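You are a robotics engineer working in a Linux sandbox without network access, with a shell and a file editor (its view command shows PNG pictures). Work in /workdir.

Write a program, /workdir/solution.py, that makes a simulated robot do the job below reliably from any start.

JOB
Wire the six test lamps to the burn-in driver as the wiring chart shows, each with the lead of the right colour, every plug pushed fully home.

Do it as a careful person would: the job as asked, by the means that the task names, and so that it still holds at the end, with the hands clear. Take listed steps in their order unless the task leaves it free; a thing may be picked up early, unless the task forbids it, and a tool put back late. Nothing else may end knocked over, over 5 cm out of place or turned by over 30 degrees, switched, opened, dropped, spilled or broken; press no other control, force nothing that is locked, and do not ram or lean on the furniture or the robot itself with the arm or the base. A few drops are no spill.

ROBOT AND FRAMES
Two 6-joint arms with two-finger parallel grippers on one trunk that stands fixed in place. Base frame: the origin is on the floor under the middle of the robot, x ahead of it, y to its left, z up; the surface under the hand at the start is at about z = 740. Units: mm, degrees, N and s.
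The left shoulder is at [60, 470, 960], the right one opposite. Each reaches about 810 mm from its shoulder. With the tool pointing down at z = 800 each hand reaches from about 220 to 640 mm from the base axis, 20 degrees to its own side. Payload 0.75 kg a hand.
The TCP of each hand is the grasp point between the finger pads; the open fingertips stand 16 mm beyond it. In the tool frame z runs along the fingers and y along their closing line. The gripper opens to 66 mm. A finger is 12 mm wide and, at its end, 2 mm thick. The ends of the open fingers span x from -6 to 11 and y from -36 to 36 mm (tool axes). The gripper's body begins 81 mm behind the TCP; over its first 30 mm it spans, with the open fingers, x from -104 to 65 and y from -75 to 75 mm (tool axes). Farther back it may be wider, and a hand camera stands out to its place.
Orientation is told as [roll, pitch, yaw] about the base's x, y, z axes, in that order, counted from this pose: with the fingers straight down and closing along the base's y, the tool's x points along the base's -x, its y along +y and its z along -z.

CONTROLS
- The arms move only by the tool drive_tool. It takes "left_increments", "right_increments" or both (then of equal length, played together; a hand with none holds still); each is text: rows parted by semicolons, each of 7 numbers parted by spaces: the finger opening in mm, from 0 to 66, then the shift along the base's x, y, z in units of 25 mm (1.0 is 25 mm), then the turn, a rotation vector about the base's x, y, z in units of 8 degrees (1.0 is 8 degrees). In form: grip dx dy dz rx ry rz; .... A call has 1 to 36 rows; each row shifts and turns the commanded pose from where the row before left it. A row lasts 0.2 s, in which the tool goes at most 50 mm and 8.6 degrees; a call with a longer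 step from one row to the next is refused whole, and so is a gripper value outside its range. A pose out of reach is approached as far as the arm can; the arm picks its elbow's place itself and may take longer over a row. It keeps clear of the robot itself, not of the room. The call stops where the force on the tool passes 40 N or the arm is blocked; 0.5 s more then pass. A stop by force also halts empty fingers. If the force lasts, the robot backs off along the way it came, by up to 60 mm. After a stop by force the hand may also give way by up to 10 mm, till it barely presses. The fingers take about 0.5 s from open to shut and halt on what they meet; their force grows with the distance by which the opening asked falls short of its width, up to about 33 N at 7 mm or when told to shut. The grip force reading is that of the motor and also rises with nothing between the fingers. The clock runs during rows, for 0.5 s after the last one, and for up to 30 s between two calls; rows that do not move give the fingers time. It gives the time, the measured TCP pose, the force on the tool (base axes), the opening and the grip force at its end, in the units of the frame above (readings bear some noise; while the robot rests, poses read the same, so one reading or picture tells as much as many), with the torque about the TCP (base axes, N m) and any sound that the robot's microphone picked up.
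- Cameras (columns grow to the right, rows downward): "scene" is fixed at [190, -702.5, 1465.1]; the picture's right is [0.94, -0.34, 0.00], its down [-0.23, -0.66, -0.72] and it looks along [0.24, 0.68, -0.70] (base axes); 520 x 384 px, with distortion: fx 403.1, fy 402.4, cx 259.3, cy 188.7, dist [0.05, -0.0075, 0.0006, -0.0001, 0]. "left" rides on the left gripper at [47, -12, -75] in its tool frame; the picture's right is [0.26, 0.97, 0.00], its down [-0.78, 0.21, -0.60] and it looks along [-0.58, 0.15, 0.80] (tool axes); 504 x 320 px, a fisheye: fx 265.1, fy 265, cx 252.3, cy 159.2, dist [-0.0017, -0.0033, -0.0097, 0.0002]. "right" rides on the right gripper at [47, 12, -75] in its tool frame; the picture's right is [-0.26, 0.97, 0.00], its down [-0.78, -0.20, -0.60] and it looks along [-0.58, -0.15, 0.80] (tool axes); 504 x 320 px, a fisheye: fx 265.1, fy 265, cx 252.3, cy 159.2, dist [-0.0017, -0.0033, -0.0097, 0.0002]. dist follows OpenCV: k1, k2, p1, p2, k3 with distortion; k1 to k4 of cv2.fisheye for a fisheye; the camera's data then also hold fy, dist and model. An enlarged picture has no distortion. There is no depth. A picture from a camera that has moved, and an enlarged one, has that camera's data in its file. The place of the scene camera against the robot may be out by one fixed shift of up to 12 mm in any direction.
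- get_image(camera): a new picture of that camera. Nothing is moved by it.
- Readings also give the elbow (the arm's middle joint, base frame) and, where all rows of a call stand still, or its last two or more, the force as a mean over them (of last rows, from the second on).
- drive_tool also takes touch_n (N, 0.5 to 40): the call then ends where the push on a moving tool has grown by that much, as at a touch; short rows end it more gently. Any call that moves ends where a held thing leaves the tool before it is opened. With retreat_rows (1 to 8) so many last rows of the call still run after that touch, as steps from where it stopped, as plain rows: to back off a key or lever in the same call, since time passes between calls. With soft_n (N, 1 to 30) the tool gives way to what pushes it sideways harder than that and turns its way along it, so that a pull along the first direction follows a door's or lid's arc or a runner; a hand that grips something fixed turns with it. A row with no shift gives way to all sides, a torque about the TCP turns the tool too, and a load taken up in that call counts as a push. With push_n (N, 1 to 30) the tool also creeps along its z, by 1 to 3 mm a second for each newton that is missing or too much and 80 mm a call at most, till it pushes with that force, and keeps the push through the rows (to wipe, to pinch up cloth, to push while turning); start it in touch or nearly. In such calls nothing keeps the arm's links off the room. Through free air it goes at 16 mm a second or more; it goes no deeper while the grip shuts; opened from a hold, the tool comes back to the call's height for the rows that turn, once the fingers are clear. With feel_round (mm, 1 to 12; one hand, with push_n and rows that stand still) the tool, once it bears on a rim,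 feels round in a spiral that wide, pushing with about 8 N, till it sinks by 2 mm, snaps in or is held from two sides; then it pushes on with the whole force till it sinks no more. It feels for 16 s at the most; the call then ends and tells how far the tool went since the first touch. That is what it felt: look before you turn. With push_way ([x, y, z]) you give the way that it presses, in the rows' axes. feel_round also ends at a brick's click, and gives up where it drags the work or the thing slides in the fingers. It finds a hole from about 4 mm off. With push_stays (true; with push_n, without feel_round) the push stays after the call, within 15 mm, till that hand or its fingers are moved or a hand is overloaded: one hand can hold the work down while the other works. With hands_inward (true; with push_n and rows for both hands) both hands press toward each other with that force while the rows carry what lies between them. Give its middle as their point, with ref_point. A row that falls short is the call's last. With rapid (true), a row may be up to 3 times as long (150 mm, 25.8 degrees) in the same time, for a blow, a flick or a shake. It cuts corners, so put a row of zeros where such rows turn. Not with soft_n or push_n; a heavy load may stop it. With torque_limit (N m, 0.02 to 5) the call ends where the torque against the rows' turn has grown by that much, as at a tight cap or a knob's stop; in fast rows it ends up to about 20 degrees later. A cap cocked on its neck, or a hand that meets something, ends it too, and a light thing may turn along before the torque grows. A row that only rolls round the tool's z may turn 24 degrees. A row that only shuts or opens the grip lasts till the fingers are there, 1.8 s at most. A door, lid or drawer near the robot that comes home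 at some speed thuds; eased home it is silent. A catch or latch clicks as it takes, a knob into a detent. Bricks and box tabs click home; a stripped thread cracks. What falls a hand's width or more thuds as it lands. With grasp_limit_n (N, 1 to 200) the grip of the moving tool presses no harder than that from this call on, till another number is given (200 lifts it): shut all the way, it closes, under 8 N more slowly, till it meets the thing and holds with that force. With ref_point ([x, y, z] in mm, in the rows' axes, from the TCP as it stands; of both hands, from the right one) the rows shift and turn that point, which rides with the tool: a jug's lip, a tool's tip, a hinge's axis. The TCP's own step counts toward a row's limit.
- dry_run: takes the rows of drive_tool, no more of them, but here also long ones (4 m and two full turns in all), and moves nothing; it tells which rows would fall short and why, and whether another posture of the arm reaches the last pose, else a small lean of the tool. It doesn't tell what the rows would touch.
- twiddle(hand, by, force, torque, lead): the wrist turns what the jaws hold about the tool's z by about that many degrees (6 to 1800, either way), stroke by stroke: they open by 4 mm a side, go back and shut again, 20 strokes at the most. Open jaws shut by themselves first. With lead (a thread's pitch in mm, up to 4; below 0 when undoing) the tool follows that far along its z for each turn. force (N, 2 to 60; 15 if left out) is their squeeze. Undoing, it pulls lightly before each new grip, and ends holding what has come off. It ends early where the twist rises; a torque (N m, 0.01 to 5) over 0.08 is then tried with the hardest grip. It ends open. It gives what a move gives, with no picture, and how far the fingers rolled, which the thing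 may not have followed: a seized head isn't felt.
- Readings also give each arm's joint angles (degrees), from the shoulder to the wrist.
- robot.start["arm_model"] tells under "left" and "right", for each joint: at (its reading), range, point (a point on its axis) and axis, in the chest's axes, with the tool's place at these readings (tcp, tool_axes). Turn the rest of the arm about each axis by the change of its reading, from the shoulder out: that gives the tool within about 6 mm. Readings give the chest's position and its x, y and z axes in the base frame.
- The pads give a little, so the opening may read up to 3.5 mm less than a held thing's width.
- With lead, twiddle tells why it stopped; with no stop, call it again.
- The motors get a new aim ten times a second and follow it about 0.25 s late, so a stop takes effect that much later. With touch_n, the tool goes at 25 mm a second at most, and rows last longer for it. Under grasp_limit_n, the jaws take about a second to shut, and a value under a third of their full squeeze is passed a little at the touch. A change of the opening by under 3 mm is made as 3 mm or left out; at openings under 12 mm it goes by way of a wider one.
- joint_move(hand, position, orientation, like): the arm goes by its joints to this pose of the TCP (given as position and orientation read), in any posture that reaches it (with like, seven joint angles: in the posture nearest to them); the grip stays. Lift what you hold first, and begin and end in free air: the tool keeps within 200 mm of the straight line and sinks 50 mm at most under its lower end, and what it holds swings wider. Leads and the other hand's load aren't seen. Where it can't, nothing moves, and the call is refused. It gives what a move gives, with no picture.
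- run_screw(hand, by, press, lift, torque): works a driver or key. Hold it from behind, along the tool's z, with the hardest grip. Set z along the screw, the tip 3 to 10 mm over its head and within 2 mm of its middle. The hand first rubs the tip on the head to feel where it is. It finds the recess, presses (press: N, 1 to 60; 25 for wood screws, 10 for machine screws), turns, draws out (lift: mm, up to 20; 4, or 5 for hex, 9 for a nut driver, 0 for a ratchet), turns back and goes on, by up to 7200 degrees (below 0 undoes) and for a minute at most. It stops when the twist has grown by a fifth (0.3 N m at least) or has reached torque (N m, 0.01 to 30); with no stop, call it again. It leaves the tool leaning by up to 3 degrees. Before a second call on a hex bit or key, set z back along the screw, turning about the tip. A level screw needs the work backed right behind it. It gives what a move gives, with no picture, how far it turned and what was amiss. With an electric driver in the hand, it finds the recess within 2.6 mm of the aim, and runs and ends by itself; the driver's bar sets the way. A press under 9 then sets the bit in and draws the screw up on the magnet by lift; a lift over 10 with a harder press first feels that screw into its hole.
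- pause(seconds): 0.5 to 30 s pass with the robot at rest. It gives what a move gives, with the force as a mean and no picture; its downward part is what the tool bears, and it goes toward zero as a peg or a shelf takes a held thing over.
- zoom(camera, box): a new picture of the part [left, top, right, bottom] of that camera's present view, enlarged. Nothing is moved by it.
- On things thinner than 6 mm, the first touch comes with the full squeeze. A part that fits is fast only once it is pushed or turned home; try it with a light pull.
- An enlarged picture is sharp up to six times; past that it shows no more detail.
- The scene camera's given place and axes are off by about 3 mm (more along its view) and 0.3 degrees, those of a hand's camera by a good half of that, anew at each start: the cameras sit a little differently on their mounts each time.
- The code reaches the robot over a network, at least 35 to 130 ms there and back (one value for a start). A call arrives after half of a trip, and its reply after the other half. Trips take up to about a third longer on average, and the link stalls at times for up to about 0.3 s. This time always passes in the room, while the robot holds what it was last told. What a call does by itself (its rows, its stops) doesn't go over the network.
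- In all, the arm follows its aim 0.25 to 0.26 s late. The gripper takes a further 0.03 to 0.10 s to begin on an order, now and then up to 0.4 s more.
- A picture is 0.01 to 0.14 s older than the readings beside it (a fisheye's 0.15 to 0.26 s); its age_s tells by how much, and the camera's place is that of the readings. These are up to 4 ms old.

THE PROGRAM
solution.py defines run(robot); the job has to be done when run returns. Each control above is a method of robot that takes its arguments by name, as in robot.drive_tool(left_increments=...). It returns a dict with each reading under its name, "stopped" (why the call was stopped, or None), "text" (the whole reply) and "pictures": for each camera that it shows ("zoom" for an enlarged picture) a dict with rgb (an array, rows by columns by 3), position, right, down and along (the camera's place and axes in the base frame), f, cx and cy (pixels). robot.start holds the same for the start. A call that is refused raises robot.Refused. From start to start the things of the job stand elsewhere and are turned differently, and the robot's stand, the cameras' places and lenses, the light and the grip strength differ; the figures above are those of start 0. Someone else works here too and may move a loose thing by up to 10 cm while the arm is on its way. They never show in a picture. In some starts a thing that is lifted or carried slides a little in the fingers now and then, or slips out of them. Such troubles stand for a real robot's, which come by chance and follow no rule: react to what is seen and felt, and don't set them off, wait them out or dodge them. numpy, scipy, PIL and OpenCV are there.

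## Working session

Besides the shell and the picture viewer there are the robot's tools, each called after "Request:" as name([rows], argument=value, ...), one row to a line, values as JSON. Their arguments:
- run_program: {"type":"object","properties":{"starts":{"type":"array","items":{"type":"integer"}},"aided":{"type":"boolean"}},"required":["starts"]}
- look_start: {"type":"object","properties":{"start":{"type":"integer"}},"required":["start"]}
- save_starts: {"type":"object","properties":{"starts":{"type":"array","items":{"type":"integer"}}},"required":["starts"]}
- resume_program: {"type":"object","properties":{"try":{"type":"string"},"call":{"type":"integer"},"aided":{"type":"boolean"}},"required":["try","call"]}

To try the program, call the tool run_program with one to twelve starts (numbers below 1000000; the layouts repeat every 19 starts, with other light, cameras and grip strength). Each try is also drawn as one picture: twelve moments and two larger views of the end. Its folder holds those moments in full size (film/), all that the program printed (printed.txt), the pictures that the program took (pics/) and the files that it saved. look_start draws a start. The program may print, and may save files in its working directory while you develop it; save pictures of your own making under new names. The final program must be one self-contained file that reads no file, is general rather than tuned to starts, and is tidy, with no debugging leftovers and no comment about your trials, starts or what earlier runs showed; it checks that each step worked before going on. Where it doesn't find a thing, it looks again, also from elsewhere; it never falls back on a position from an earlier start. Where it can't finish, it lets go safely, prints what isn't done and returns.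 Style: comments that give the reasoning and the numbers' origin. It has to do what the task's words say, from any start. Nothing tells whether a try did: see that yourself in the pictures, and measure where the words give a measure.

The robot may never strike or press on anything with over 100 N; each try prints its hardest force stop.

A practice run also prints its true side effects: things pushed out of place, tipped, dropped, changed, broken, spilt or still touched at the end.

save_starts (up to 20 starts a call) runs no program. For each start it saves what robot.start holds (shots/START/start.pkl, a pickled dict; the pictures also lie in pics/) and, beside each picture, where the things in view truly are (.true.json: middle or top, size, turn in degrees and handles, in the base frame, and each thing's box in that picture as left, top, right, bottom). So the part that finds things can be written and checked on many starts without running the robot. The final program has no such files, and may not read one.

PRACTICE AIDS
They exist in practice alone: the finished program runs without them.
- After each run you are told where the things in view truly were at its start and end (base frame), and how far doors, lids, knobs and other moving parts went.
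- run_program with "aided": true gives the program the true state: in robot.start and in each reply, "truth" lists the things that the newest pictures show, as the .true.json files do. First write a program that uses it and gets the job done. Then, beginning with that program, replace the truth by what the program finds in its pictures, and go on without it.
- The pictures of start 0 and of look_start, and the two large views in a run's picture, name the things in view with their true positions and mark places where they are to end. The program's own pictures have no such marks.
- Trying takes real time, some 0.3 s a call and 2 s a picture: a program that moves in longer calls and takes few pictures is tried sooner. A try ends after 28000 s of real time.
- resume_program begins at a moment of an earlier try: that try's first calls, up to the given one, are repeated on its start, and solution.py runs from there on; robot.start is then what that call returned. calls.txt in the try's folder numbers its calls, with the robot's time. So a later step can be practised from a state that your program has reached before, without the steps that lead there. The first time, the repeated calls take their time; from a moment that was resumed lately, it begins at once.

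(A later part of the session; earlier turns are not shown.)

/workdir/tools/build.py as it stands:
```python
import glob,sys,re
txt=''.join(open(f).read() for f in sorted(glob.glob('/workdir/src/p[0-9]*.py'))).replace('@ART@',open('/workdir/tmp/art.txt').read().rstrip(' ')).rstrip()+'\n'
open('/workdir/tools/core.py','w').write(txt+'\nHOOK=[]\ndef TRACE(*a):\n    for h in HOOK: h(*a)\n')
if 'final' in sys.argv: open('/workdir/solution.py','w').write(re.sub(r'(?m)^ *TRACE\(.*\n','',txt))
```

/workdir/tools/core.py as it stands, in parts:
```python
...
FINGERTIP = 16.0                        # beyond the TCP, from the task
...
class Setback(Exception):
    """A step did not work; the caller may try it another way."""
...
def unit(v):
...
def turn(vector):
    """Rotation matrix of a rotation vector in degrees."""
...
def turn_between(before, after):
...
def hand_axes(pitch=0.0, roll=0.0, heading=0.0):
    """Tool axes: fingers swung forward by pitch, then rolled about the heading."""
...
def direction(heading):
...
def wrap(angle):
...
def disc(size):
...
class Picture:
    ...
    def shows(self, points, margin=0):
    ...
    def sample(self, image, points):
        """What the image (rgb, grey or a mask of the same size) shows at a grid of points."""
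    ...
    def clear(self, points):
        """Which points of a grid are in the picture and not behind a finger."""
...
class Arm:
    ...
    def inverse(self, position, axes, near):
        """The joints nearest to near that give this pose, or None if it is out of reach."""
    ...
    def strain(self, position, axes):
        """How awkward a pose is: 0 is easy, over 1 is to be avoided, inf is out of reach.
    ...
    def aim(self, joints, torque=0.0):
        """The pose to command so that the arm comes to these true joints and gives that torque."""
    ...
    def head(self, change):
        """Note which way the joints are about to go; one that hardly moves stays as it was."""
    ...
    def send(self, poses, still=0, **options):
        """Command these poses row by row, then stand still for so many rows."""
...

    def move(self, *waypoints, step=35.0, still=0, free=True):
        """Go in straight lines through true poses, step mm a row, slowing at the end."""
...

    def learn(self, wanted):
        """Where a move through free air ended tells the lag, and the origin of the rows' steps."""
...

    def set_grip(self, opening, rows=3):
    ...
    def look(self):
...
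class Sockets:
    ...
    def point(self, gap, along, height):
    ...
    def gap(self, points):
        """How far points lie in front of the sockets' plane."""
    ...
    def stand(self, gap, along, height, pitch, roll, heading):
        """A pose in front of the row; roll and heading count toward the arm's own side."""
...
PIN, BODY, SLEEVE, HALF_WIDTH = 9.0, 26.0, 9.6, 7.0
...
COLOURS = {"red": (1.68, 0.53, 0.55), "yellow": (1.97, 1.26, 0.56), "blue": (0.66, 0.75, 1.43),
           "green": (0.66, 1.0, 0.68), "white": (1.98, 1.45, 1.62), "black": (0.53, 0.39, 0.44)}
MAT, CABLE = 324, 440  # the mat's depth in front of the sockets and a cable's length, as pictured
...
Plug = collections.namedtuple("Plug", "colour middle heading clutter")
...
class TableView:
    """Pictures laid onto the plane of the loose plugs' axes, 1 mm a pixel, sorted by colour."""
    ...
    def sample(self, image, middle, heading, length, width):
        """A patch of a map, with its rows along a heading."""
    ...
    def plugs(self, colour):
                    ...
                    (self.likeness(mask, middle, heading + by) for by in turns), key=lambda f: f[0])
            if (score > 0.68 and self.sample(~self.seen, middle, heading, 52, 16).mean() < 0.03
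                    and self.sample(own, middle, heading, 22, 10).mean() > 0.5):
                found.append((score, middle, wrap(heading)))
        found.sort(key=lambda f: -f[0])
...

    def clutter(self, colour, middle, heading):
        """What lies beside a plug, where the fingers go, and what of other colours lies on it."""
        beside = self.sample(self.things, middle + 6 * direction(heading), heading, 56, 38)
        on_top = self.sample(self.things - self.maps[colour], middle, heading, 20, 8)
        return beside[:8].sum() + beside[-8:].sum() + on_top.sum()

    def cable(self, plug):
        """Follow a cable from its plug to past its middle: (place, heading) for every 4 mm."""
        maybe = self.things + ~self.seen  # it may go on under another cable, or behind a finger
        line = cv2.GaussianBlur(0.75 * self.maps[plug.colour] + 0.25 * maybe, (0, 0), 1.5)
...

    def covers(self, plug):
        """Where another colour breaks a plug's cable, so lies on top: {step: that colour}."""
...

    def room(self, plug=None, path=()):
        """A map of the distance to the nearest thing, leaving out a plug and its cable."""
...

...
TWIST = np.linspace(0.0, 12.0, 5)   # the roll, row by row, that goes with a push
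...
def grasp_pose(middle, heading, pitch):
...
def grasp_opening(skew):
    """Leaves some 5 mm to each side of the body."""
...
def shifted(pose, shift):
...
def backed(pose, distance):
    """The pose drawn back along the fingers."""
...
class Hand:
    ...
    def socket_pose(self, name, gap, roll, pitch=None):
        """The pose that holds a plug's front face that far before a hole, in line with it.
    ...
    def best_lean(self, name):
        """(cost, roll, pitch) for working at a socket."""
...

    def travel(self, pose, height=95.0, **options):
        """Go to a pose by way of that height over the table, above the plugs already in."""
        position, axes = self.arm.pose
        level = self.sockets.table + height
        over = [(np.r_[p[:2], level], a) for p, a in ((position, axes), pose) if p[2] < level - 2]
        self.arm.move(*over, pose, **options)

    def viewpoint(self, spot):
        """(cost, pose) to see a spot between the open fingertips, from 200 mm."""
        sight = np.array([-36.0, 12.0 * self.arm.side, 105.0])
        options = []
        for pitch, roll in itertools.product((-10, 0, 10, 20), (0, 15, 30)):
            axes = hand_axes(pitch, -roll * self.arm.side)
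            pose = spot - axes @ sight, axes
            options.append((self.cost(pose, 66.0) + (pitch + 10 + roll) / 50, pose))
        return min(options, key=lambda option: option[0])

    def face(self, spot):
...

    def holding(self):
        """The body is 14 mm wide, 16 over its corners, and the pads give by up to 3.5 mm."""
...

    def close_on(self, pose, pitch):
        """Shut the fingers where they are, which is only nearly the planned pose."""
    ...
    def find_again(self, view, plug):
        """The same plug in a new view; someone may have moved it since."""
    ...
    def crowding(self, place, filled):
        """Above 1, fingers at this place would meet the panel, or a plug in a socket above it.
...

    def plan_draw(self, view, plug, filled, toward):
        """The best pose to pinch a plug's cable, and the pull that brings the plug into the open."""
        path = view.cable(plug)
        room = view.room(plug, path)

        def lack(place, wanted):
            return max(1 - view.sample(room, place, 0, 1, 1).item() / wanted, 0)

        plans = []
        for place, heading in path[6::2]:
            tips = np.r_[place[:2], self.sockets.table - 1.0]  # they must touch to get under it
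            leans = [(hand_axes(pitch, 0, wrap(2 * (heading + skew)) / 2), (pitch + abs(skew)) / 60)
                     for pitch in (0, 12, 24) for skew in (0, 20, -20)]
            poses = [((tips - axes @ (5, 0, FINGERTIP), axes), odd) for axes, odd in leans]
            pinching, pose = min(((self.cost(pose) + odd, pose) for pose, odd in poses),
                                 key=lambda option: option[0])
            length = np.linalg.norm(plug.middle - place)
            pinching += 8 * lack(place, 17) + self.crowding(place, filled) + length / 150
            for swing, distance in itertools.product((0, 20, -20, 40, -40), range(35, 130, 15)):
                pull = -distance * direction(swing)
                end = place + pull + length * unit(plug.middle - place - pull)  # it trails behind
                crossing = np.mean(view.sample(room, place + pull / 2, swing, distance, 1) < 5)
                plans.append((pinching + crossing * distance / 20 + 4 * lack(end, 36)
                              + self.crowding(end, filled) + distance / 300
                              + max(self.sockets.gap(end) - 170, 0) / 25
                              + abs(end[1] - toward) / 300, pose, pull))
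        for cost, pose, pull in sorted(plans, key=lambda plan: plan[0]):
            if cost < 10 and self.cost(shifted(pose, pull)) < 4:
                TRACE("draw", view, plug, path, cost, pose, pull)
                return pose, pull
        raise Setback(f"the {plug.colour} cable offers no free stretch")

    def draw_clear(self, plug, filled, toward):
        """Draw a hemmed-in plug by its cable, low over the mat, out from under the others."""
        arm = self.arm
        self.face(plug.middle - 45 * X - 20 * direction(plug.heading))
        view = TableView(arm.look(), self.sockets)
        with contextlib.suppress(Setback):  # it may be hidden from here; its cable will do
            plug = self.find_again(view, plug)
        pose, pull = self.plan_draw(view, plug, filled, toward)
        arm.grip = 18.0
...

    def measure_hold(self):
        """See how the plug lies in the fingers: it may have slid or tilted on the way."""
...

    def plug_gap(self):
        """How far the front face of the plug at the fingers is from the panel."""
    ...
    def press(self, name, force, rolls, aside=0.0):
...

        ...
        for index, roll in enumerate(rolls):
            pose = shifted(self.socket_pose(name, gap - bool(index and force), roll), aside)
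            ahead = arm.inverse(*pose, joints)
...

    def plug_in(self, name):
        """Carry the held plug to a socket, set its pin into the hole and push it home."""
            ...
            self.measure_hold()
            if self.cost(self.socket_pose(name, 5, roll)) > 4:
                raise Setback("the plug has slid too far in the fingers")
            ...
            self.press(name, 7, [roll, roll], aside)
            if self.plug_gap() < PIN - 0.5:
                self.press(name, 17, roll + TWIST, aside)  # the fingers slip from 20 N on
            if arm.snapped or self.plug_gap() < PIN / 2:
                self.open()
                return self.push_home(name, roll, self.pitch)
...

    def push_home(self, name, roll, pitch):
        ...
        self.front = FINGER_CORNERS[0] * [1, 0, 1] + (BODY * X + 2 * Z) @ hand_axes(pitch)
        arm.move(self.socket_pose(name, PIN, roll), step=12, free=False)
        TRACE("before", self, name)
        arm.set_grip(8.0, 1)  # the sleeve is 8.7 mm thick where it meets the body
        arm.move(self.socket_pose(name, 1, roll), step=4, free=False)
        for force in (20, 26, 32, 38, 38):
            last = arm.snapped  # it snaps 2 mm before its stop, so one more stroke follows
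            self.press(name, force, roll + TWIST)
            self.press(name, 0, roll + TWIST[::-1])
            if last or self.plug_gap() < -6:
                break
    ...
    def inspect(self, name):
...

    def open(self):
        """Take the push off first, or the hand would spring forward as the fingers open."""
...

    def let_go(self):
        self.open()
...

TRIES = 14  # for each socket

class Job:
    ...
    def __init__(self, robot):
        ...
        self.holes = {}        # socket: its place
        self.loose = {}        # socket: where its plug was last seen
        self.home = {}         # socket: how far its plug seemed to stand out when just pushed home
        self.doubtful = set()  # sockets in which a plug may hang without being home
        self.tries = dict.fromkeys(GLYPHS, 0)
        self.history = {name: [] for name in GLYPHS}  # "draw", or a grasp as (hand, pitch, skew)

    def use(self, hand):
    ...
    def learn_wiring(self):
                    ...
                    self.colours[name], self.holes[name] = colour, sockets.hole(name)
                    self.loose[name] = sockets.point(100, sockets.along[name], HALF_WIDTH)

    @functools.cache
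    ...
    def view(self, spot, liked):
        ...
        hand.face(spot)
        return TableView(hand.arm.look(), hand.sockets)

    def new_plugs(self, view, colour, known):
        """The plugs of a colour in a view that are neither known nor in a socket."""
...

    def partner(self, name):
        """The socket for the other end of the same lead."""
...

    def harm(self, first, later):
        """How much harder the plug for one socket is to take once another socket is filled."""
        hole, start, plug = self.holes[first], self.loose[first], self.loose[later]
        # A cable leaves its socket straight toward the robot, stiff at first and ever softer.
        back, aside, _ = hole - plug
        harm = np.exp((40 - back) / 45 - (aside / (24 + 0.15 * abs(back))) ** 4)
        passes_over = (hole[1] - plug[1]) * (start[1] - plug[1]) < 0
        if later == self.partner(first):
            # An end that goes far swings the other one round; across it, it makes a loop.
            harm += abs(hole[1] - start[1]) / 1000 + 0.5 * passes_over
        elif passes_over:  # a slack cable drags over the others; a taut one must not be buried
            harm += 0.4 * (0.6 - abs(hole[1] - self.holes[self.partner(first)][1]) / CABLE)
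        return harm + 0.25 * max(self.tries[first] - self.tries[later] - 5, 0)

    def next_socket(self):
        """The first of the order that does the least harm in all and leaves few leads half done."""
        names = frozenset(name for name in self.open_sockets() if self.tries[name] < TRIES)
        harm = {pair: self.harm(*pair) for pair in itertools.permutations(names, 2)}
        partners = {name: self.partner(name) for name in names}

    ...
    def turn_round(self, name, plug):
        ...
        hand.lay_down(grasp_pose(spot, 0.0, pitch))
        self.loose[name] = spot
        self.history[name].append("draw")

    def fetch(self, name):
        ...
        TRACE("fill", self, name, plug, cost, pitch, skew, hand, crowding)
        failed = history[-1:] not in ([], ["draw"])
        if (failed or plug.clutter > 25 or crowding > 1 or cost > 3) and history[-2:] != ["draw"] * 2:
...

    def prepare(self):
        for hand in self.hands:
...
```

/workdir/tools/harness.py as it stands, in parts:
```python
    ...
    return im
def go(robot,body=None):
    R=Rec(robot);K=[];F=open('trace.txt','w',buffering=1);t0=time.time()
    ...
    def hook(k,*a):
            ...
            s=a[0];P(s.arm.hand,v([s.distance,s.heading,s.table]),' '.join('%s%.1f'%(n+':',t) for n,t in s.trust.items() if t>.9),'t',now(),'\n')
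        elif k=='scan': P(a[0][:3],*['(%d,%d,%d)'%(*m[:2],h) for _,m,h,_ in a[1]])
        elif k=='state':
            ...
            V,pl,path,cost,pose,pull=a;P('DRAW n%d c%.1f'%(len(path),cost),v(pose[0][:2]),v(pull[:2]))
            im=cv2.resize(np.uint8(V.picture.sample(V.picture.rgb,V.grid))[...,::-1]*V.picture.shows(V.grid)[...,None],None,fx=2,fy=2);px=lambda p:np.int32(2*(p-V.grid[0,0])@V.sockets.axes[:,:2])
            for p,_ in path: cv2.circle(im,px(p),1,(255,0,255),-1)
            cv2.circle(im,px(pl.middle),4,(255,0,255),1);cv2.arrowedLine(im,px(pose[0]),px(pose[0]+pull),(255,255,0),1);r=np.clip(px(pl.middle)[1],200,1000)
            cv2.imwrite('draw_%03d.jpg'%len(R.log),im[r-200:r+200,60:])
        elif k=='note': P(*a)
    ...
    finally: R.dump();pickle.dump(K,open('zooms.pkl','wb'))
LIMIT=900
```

View /workdir/tmp/m.png

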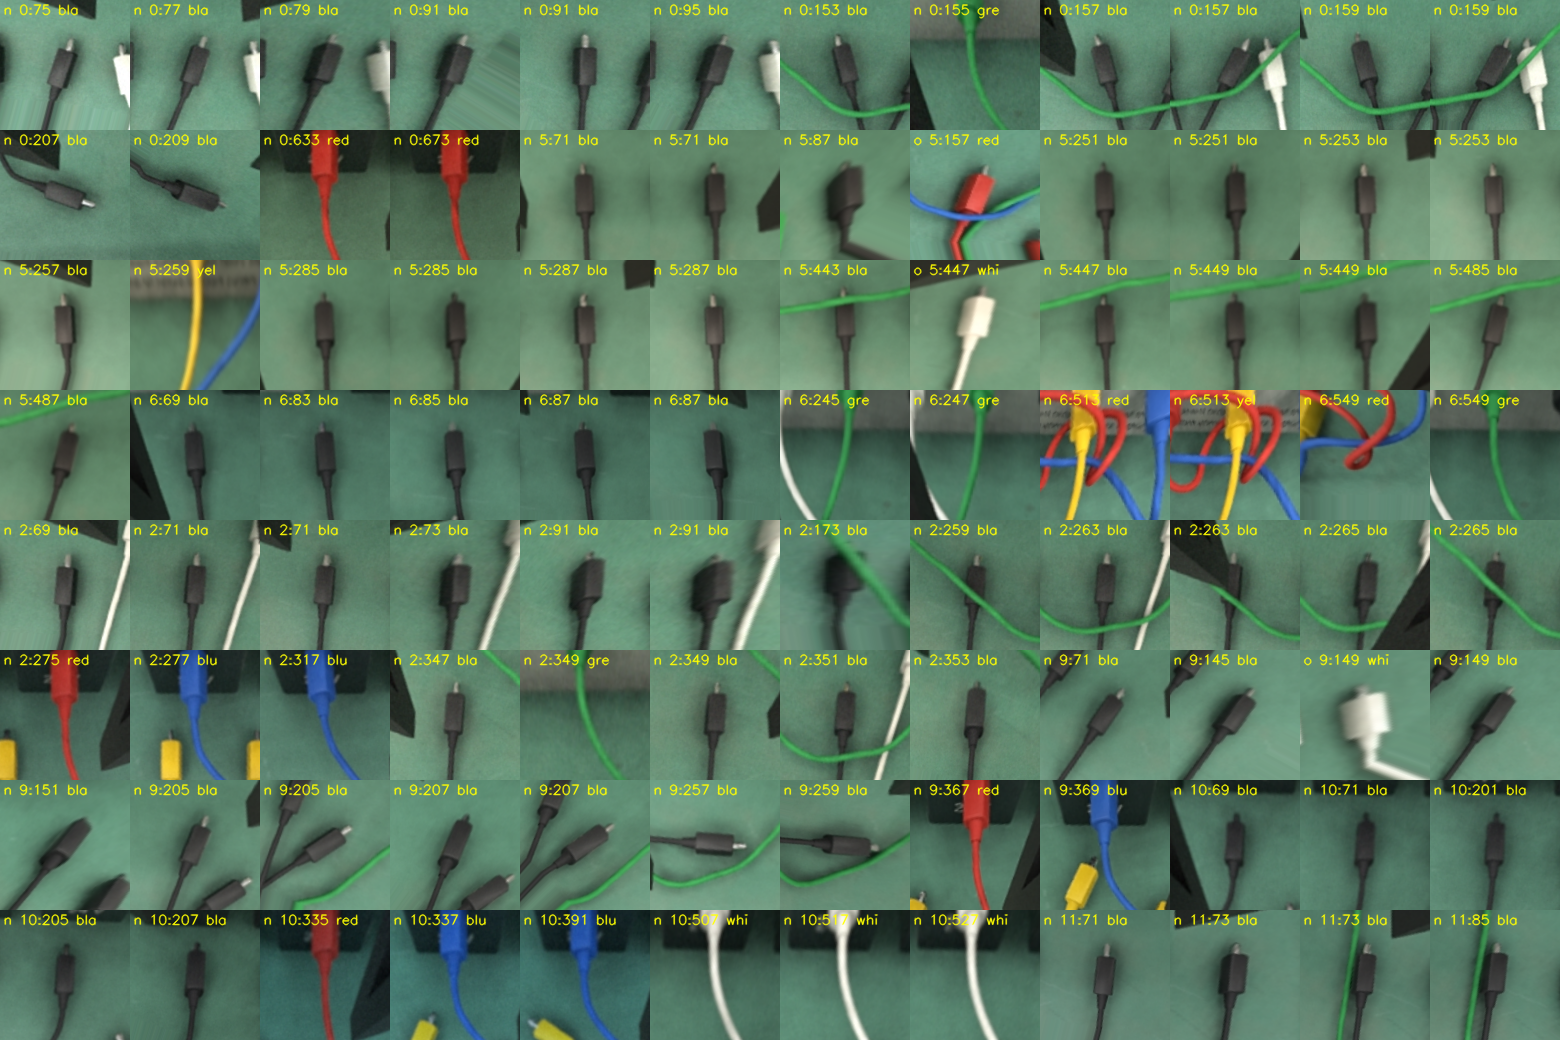

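```bash
cd /workdir && python3 - <<'E'
import sys; sys.path.insert(0,'tools')
from ed import *
# ---- arm
f='p2_arm.py'
cut(f,'    def move(self, *waypoints','    def learn(self','''    def path(self, waypoints, step=35.0):
        """The joints along straight lines through true poses, step mm apart, closer at the end."""
        path, (position, axes) = [self.joints], self.pose
        for index, (goal, goal_axes) in enumerate(waypoints, 1):
            shift, twist = goal - position, turn_between(axes, goal_axes)
            rows = int(max(np.linalg.norm(shift) / step, np.linalg.norm(twist) / 6.0)) + 1
            shares = np.arange(1.0, rows + 1) / rows
            if index == len(waypoints):
                shares = np.r_[shares[:-1], 1 - 0.25 / rows, 1.0]
            for share in shares:
                ahead = self.inverse(position + share * shift, turn(share * twist) @ axes, path[-1])
                if ahead is None or ahead[4] < 0 < path[-1][4]:  # the wrist must not flip over
                    raise Setback(f"the {self.hand} arm does not reach {np.round(goal)}")
                path.append(ahead)
            position, axes = goal, goal_axes
        return np.array(path)

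    def move(self, *waypoints, step=35.0, still=0, free=True):
        """Go through true poses, step mm a row; free means that nothing is touched."""
        path, poses = self.path(waypoints, step), []
        for before, ahead in itertools.pairwise(path):
            self.head(ahead - before)
            poses.append(self.aim(ahead))
        self.send(poses, still)
        if free:
            self.learn(path[-1])

''')
# ---- plugs
f='p4_plug.py'
sub(f,'''            if (score > 0.68 and self.sample(~self.seen, middle, heading, 52, 16).mean() < 0.03
                    and self.sample(own, middle, heading, 22, 10).mean() > 0.5):
                found.append''','''            # A cable high above the mat looks thick too, but it does not narrow behind.
            body, behind = (self.sample(own, place, heading, 20, 14).mean()
                            for place in (middle, middle - 34 * direction(heading)))
            if (score > 0.68 and body > max(0.5, behind + 0.25)
                    and self.sample(~self.seen, middle, heading, 52, 16).mean() < 0.03):
                found.append''')
cut(f,'    def clutter(self','    def cable(self','''    def clutter(self, colour, middle, heading):
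        """What the fingers would enclose with a plug, or what its pin would lift."""
        things, own = (self.sample(mask, middle + 5 * direction(heading), heading, 42, 36)
                       for mask in (self.things, self.maps[colour]))
        things[7:-7] -= cv2.dilate(own, disc(5))[7:-7]  # the body, with its blurred edge
        things[12:-12, 27:] = 0.0                       # the pin
        return np.maximum(things, 0.0).sum()

''')
cut(f,'    def covers(self','    def room(self','''    def lying_on(self, plug):
        """The colours that break the line of a plug's cable, and so lie on top of it."""
        colours = set()
        for place, heading in self.cable(plug):
            across = {colour: self.sample(mask, place, heading, 4, 7).sum(axis=0)
                      for colour, mask in self.maps.items()}
            colours |= {colour for colour, mask in self.maps.items()
                        if np.any((across[colour] > 2) & (across[plug.colour] < 0.5))
                        and self.sample(mask, place, heading, 17, 17).sum() > 40}
        return colours

''')
# ---- hand
f='p6_hand.py'
cut(f,'    def travel(self','    def viewpoint','''    def travel(self, pose, height=95.0, **options):
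        """Go to a pose by way of that height over the table, above the plugs already in."""
        start, level = self.arm.pose, self.sockets.table + height
        up, over = ([(np.r_[p[:2], level], a)] if p[2] < level - 2 else [] for p, a in (start, pose))
        # A leaning hand that turns far may straighten its wrist; then it stands upright halfway.
        halfway = turn(turn_between(start[1], pose[1]) / 2) @ start[1]
        upright = [(np.maximum((start[0] + pose[0]) / 2, [-np.inf, -np.inf, level]),
                    turn(np.degrees(np.cross(halfway[:, 2], -Z))) @ halfway)]
        with contextlib.suppress(Setback):
            wrist = self.arm.path(up + over + [pose])[:, 4]
            if wrist.min() >= min(wrist[0], wrist[-1], 20) - 8:
                upright = []
        self.arm.move(*up, *upright, *over, pose, **options)

''')
sub(f,'''    def holding(self):''','''    def overview(self, places):
        """Pictures of the mat's whole depth; the hand leans back, so its camera looks down."""
        self.arm.grip, pictures = 66.0, []
        for along in places:
            poses = [self.sockets.stand(215, along, 185, -22, roll, 0) for roll in (0, 10, 20, 30)]
            if pose := next((pose for pose in poses if self.arm.strain(*pose) < 1.2), None):
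                self.travel(pose, still=1)
                pictures.append(self.arm.look())
        return pictures

    def holding(self):''')
cut(f,'    def plan_draw(self','    def measure_hold','''    def plan_draw(self, view, plug, filled, toward):
        """Where to pinch a plug's cable and how to pull, so that the plug comes into the open.

        Gives the pose, the fingers' opening and the pull, or None if no stretch is free.
        """
        path = view.cable(plug)
        room = view.room(plug, path)

        def room_at(place):
            return view.sample(room, place, 0, 1, 1).item()

        plans = []
        for place, heading in path[6::2]:
            tips = np.r_[place[:2], self.sockets.table]
            leans = [(hand_axes(pitch, 0, wrap(2 * (heading + skew)) / 2), (pitch + abs(skew)) / 60)
                     for pitch in (0, 12, 24) for skew in (0, 20, -20)]
            poses = [((tips - axes @ (5, 0, FINGERTIP), axes), odd) for axes, odd in leans]
            pinching, pose = min(((self.cost(pose) + odd, pose) for pose, odd in poses),
                                 key=lambda option: option[0])
            length = np.linalg.norm(plug.middle - place)
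            pinching += max(8 - room_at(place) / 2, 0) + self.crowding(place, filled) + length / 150
            for swing, distance in itertools.product(range(-80, 81, 20), range(45, 140, 15)):
                pull = -distance * direction(swing)
                behind = plug.middle - place - pull
                end = place + pull + behind * min(length / np.linalg.norm(behind), 1)  # it trails
                # The fingers must stay over the mat, and must not catch another cable.
                if (self.sockets.gap(place + pull) < MAT
                        and view.sample(room, place + pull / 2, swing, distance, 1).min() > 5):
                    lying = (max(4 - room_at(end) / 9, 0) + self.crowding(end, filled)
                             + max(self.sockets.gap(end) - 190, 0) / 30 + abs(end[1] - toward) / 300)
                    plans.append((pinching + lying + distance / 300, pose, room_at(place), pull))
        for cost, pose, space, pull in sorted(plans, key=lambda plan: plan[0]):
            if cost < 5 + self.crowding(plug.middle, filled) and self.cost(shifted(pose, pull)) < 4:
                TRACE("draw", view, plug, path, cost, pose, pull)
                return pose, np.clip(2 * space - 24, 16, 36), pull
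        return None

    def draw_clear(self, plug, filled, toward):
        """Draw a hemmed-in plug by its cable out from under the others; tell whether it could."""
        arm, behind = self.arm, plug.middle - 40 * direction(plug.heading)
        self.face(behind - 25 * X)
        view = TableView([arm.look(), *self.overview(behind[1] + np.array([-45, 45]))], self.sockets)
        with contextlib.suppress(Setback):  # it may be hidden from here; its cable will do
            plug = self.find_again(view, plug)
        if not (plan := self.plan_draw(view, plug, filled, toward)):
            return False
        pose, opening, pull = plan
        arm.grip = opening
        self.travel(shifted(pose, 12 * Z), free=False)
        for depth in 1.0, 3.5:  # the fingertips have to touch the mat, or the cable slips out
            arm.move(shifted(pose, -depth * Z), step=6, free=False)
            with contextlib.suppress(Setback):
                arm.set_grip(2.0)  # on 4 mm that is some 9 N: a cable that is caught slips through
                TRACE("note", "pinch", round(arm.pose[0][2] - pose[0][2], 1), arm.opening)
                if arm.opening > 2.8:
                    break
            self.open(opening)
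        else:
            raise Setback(f"the fingers did not catch the {plug.colour} cable")
        arm.move(shifted(pose, 7 * Z), shifted(pose, 7 * Z + pull), step=12, free=False)
        self.let_go()
        return True

    def take(self, plug, pitch, skew):
        """Pick a plug up by its sides, after another look from close by."""
        arm = self.arm
        arm.grip = 50.0
        self.travel(backed(grasp_pose(plug.middle, plug.heading + skew, pitch), 75), 80, still=1)
        _, middle, heading, _ = self.find_again(TableView([arm.look()], self.sockets), plug)
        pose = grasp_pose(middle, heading + skew, pitch)
        # Other cables may hang over the plug. Shut fingers cannot straddle one; they come down
        # over the pin, sweep backward 7 mm above the body, and open only then.
        over = shifted(pose, (2 * HALF_WIDTH + 5.5) * Z)
        entries = (shifted(over, ahead * direction(heading)) for ahead in (18, 9))
        entry = next((p for p in entries if self.cost(p) < self.cost(over) + 1), over)
        arm.grip = 3.0
        arm.move(*(shifted(entry, up * Z) for up in (45, 10, 3, 0)), over, step=20, free=False)
        TRACE("over", arm.pose[0] - over[0])
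        if arm.pose[0][2] < over[0][2] - 3:  # resting on the plug, they would fling it aside
            arm.move(shifted(over, 2 * Z), free=False)
        arm.set_grip(grasp_opening(skew), 1)
        arm.move(pose, step=8, free=False)
        TRACE("down", arm.pose[0] - pose[0])
        if arm.pose[0][2] - pose[0][2] > 4.5:
            raise Setback(f"the fingers do not get down beside the {plug.colour} plug")
        self.close_on(pose, pitch)
        self.source = pose

    def pull_out(self, name):
        """Take a plug that hangs in its socket but would not go home, to set it in afresh."""
        _, roll, pitch = self.best_lean(name)
        pose = self.socket_pose(name, 4, roll, pitch)
        self.arm.grip = 30.0
        self.travel(backed(pose, 45))
        self.arm.move(shifted(pose, -Z), step=12, free=False)  # such a plug droops a little
        self.close_on(pose, pitch)
        for force in -14, -20, -26:
            if self.plug_gap() < PIN:
                self.stroke(name, force, roll)
        self.arm.move(self.socket_pose(name, 35, roll), step=5, free=False)
        below = self.sockets.point(80, self.sockets.along[name], HALF_WIDTH)
        self.source = grasp_pose(below, self.sockets.heading, pitch)

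''')
sub(f,'gap - bool(index and force)','gap - np.sign(index * force)')
sub(f,'''    def plug_in(self, name):''','''    def stroke(self, name, force, roll, aside=0.0):
        """Press with a twist, then ease off and twist back."""
        self.press(name, force, roll + TWIST, aside)
        self.press(name, 0, roll + TWIST[::-1], aside)

    def plug_in(self, name):''')
sub(f,'self.cost(self.socket_pose(name, 5, roll)) > 4','self.cost(self.socket_pose(name, 7, roll)) > 4')
sub(f,'''            if self.plug_gap() < PIN - 0.5:
                self.press(name, 17, roll + TWIST, aside)  # the fingers slip from 20 N on
            if arm.snapped or self.plug_gap() < PIN / 2:
''','''            for force in 17, 21, 24:  # under more, the fingers would only slip along the plug
                if not arm.snapped and 4 < self.plug_gap() < PIN - 0.5:
                    self.stroke(name, force, roll, aside)
            if arm.snapped or self.plug_gap() < PIN - 2:
''')
sub(f,'''        arm.move(self.socket_pose(name, PIN, roll), step=12, free=False)
        TRACE("before", self, name)
        arm.set_grip(8.0, 1)  # the sleeve is 8.7 mm thick where it meets the body
''','''        for gap in PIN, PIN + 8, PIN + 16:  # other cables may hold the soft arm back
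            arm.move(self.socket_pose(name, gap, roll), step=12, free=False)
            TRACE("before", self, name)
            arm.set_grip(8.0, 1)  # the sleeve is 8.7 mm thick where it meets the body
            if arm.opening < 10.5:
                break
            TRACE("note", "fork", arm.opening)
            self.open()
        else:
            raise Setback(f"the fingers do not get behind the plug in socket {name}")
''')
sub(f,'''            self.press(name, force, roll + TWIST)
            self.press(name, 0, roll + TWIST[::-1])
            if last''','''            self.stroke(name, force, roll)
            if last''')
cut(f,'    def open(self):','    def let_go','''    def open(self, opening=22.0):
        """Take the push off first, or the hand would spring forward as the fingers open."""
        self.source = None
        with contextlib.suppress(Setback):  # what is about to slip out may end this call
            self.arm.send([self.arm.aim(self.arm.joints)])
        self.arm.set_grip(opening, 2)

''')
# ---- job
f='p7_job.py'
sub(f,'TRIES = 14','TRIES = 16')
sub(f,'''        self.loose = {}        # socket: where its plug was last seen
''','''        self.loose = {}        # socket: its plug as last seen
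        self.lying_on = {}     # colour: the colours of the leads that lie across this one
        self.entered = set()   # sockets that a pin has been put to
''')
sub(f,'''# "draw", or a grasp as (hand, pitch, skew)''','''# "draw", "held" or (hand, pitch, skew)''')
sub(f,'''                    self.loose[name] = sockets.point(100, sockets.along[name], HALF_WIDTH)
''','''                    guess = sockets.point(100, sockets.along[name], HALF_WIDTH)
                    self.loose[name] = Plug(colour, guess, 0.0, 0.0)
''')
sub(f,'return TableView(hand.arm.look(), hand.sockets)','return TableView([hand.arm.look()], hand.sockets)')
cut(f,'    def new_plugs(self','    def partner(self','''    def new_plugs(self, view, colour, known=()):
        """The plugs of a colour in a view that are neither known nor in a socket."""
        seated = [view.sockets.hole(name) - gap * X for name in self.entered for gap in (10, 25, 40)
                  if self.colours[name] == colour and name in view.sockets.along]

        def new(plug):
            eye = view.eye(plug.middle)
            sight = unit(plug.middle - eye)
            return (all(np.linalg.norm(np.cross(sight, place - eye)) > 10 for place in seated)
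                    and all(np.linalg.norm(plug.middle - other.middle) > 25 for other in known))

        return list(filter(new, view.plugs(colour)))

    def allot(self, colour, plugs):
        """{socket: plug}. Of two ends the left one goes left, so the cable makes no loop."""
        names = sorted(self.open_sockets(colour), key=lambda name: self.holes[name][1])
        apart = [[np.linalg.norm(self.loose[name].middle - plug.middle) for plug in plugs]
                 for name in names]
        pairs = {names[i]: plugs[k] for i, k in zip(*linear_sum_assignment(apart))}
        if len(pairs) == 2:
            left = sum(direction(plug.heading + 90) for plug in pairs.values())
            pairs = dict(zip(names, sorted(pairs.values(), key=lambda plug: plug.middle @ left)))
        self.loose.update(pairs)
        return pairs

    def expect(self, name, place):
        self.loose[name] = self.loose[name]._replace(middle=place)

    def scan(self):
        """Learn where the loose plugs are, and which lead lies on which."""
        views = []
        for hand in sorted(self.hands, key=lambda hand: hand is not self.busy):
            pictures = self.use(hand).overview(hand.arm.side * np.arange(20, 400, 90))
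            views.append(TableView(pictures, hand.sockets))
        for colour in filter(self.open_sockets, COLOURS):
            # Each arm has its own errors, so a lead is taken from the one that sees it better.
            plugs, view = max(((self.new_plugs(view, colour)[:2], view) for view in views),
                              key=lambda seen: sum(1000 + seen[1].sockets.arm.side * plug.middle[1]
                                                   for plug in seen[0]))
            self.lying_on[colour] = set().union(*map(view.lying_on, plugs))
            TRACE("scan", colour, plugs, self.lying_on[colour])
            if len(plugs) == 1:  # one that hides is taken to be beside its twin
                plugs.append(plugs[0]._replace(middle=plugs[0].middle + Y))
            self.allot(colour, plugs)

    def find(self, name):
        """The plug for a socket: where it was, from either side of that, else anywhere."""
        colour, last, plugs = self.colours[name], self.loose[name].middle, []
        spots = [last + aside * Y for aside in (0, 60, -60)]
        spots += sorted((spot for gap in (50, 150, 250) for spot in self.spots(gap)),
                        key=lambda spot: np.linalg.norm(spot - last))
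        for count, spot in enumerate(spots):
            if min(hand.viewpoint(spot)[0] for hand in self.hands) < 5:
                plugs += self.new_plugs(self.view(spot, self.hand_for(name)), colour, plugs)
            if len(plugs) >= len(self.open_sockets(colour)) or (plugs and count > 5):
                break
        found = self.allot(colour, plugs)
        if name not in found:
            self.tries[name] += 3
            self.doubtful |= self.entered & {name}
            raise Setback(f"no loose {colour} plug was found for socket {name}")
        return found[name]

''')
cut(f,'    def harm(self','    def next_socket','''    def harm(self, first, later):
        """How much harder the plug for one socket is to take once another socket is filled."""
        hole, moved, plug = self.holes[first], self.loose[first], self.loose[later]
        before, after = moved.middle - plug.middle, hole - plug.middle
        way, on_top = np.linalg.norm(hole - moved.middle), self.lying_on.get(moved.colour, ())
        # A cable leaves its socket straight toward the robot, stiff at first and ever softer.
        harm = np.exp((40 - after[0]) / 45 - (after[1] / (24 + 0.15 * abs(after[0]))) ** 4)
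        if later == self.partner(first):
            # An end that goes far swings the other one round; across it, it makes a loop.
            left = direction(plug.heading + 90)
            harm += way / 1000 + 0.5 * ((before @ left) * (after @ left) < 0)
        elif before[1] * after[1] < 0:  # a slack cable drags over others; don't bury a taut one
            harm += 0.4 * (0.57 - abs(hole[1] - self.holes[self.partner(first)][1]) / CABLE)
        # A lead drags along what lies on it, and hooked round that, it hauls in its other end.
        if on_top and plug.colour in (moved.colour, *on_top):
            harm += (way / 280) ** 2
        return harm + 0.25 * max(self.tries[first] - self.tries[later] - 5, 0)

''')
sub(f,'''        self.loose[name] = spot
        self.history[name].append("draw")
''','''        self.expect(name, spot)
        self.history[name].append("held")
''')
cut(f,'        failed = history[-1:]','    def prepare(self','''        missed = history[-1:] not in ([], ["draw"], ["held"])
        hemmed_in = missed or plug.clutter > 25 or crowding > 1 or cost > 3
        if hemmed_in and history[-2:] != ["draw", "draw"]:
            history.append("draw")
            if self.busy.draw_clear(plug, self.home, self.holes[name][1]):
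                self.expect(name, plug.middle - 50 * direction(plug.heading))
                return None
        if cost > 5:
            self.turn_round(name, plug)
            return None
        history.append((hand, pitch, skew))
        self.use(hand).take(plug, pitch, skew)
        history.append("held")
        return hand

    def note_home(self, name):
        self.home[name] = np.nan
        self.home[name] = self.use(self.hand_for(name)).inspect(name)

    def fill(self, name):
        if name in self.doubtful:
            self.doubtful.remove(name)
            hand = self.use(self.hand_for(name))
            if self.attempt(hand.push_again, name):
                return self.note_home(name)
            hand.pull_out(name)
        elif (hand := self.fetch(name)) is None:
            return None
        self.entered.add(name)
        if self.attempt(hand.plug_in, name):
            self.note_home(name)
            colour = self.colours[name]
            dragged = any(map(self.open_sockets, self.lying_on.get(colour, ())))
            if dragged and not self.open_sockets(colour):
                self.scan()
        elif np.isfinite(self.use(self.hand_for(name)).inspect(name)):
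            self.doubtful.add(name)
        return None

    def check(self, name):
        """Push a plug again unless it looks as it did; two looks agree to about 1 mm."""
        hand = self.use(self.hand_for(name))
        if not hand.inspect(name) < min(self.home[name] + 1.5, 4.0):
            if self.attempt(hand.push_again, name):
                self.note_home(name)
            else:
                del self.home[name]
                self.doubtful.add(name)

''')
h='/workdir/tools/harness.py'
sub(h,"for _,m,h,_ in a[1]])","for _,m,h,_ in a[1]],*['<'+c[:3] for c in a[2]])")
sub(h,"im=cv2.resize(np.uint8(V.picture.sample(V.picture.rgb,V.grid))[...,::-1]*V.picture.shows(V.grid)[...,None],None,fx=2,fy=2)","im=cv2.resize(mosaic(V),None,fx=2,fy=2)")
sub(h,"im[r-200:r+200,60:]","im[max(r-260,0):r+260]")
sub(h,"def go(robot","""def mosaic(V):
    q=np.array([unit(p.position-V.grid)[...,2]*p.clear(V.grid) for p in V.pictures]);I=np.array([p.sample(p.rgb,V.grid) for p in V.pictures])
    return np.uint8(np.take_along_axis(I,q.argmax(0)[None,...,None],0)[0]*V.seen[...,None])[...,::-1].copy()
def go(robot""")
sub(h,"LIMIT=900","LIMIT=1200")
E
python3 tools/build.py; python3 tools/undef.py tools/core.py; cat > tools/t8.py <<'E'
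import sys,glob; sys.path.insert(0,'/workdir/tools')
import core
from core import *
from rec import *
CH=dict(red='1B',yellow='2C',blue='3A',white='4E',green='5F',black='6D')
class S: pass
for s in map(int,sys.argv[1:]):
    O=pickle.load(open(f'/workdir/runs/026_start{s}/over.pkl','rb'));r=S();r.start=pickle.load(open(f'/workdir/shots/{s}/start.pkl','rb'))
    j=Job(r)
    for h,k in zip(j.hands,(0,4)): h.sockets=O[k][1];h.arm=h.sockets.arm;h.overview=lambda p,k=k:[o[0] for o in O[k:k+4]]
    j.use=lambda h:h;core.read_chart=lambda v:CH;core.print=lambda *a:0;j.learn_wiring();j.scan();o=''
    while n:=j.next_socket(): o+=n;j.home[n]=0
    print(s,o,{c:v for c,v in j.lying_on.items() if v})
E
python3 tools/t8.py 0 1 3 4 5 6 9 10 12 13 14 15
```

```text
unused globals {'run', 'CORNERS'}
long [989, 1086, 1098]
0 5F3A1B2C6DE4 {'red': {'yellow'}, 'yellow': {'red'}}
1 3BA154EF6DC2 {'red': {'blue'}, 'blue': {'red'}}
3 53A4EF6DB12C {'blue': {'green'}, 'green': {'blue'}}
4 F53AB16D2C4E {'red': {'yellow'}, 'yellow': {'red'}}
5 35FA12CB6D4E {'red': {'yellow'}, 'yellow': {'red'}, 'blue': {'green'}, 'green': {'blue'}}
6 4EFD6512BC3A {'blue': {'red'}}
9 3A1B6D2C54EF {'green': {'black'}}
10 F53A1B2C46DE {'red': {'blue'}, 'black': {'white'}}
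12 1BF53A6DE42C {'red': {'blue'}, 'blue': {'red'}, 'white': {'black'}, 'black': {'white'}}
13 F53A2BC1E46D {'red': {'yellow'}, 'black': {'white'}}
14 F53A1B2CD64E {}
15 D6F53A4EB12C {}
```

```bash
cd /workdir && ls && cat solution.py && wc -l src/* && python3 tools/build.py && python3 tools/undef.py tools/core.py; df -h . | tail -1
```

```text
pics
runs
shots
solution.py
src
start0
tmp
tools
import sys; sys.path.insert(0,'/workdir/tools')
from harness import go
def run(robot): go(robot)
  164 src/p1_base.py
  215 src/p2_arm.py
  276 src/p3_rig.py
  164 src/p4_plug.py
   44 src/p5_outline.py
  404 src/p6_hand.py
  291 src/p7_job.py
 1558 total
unused globals {'CORNERS', 'run'}
long [989, 1086, 1098]
/dev/vda        252G  8.0G   74G  10% /
```

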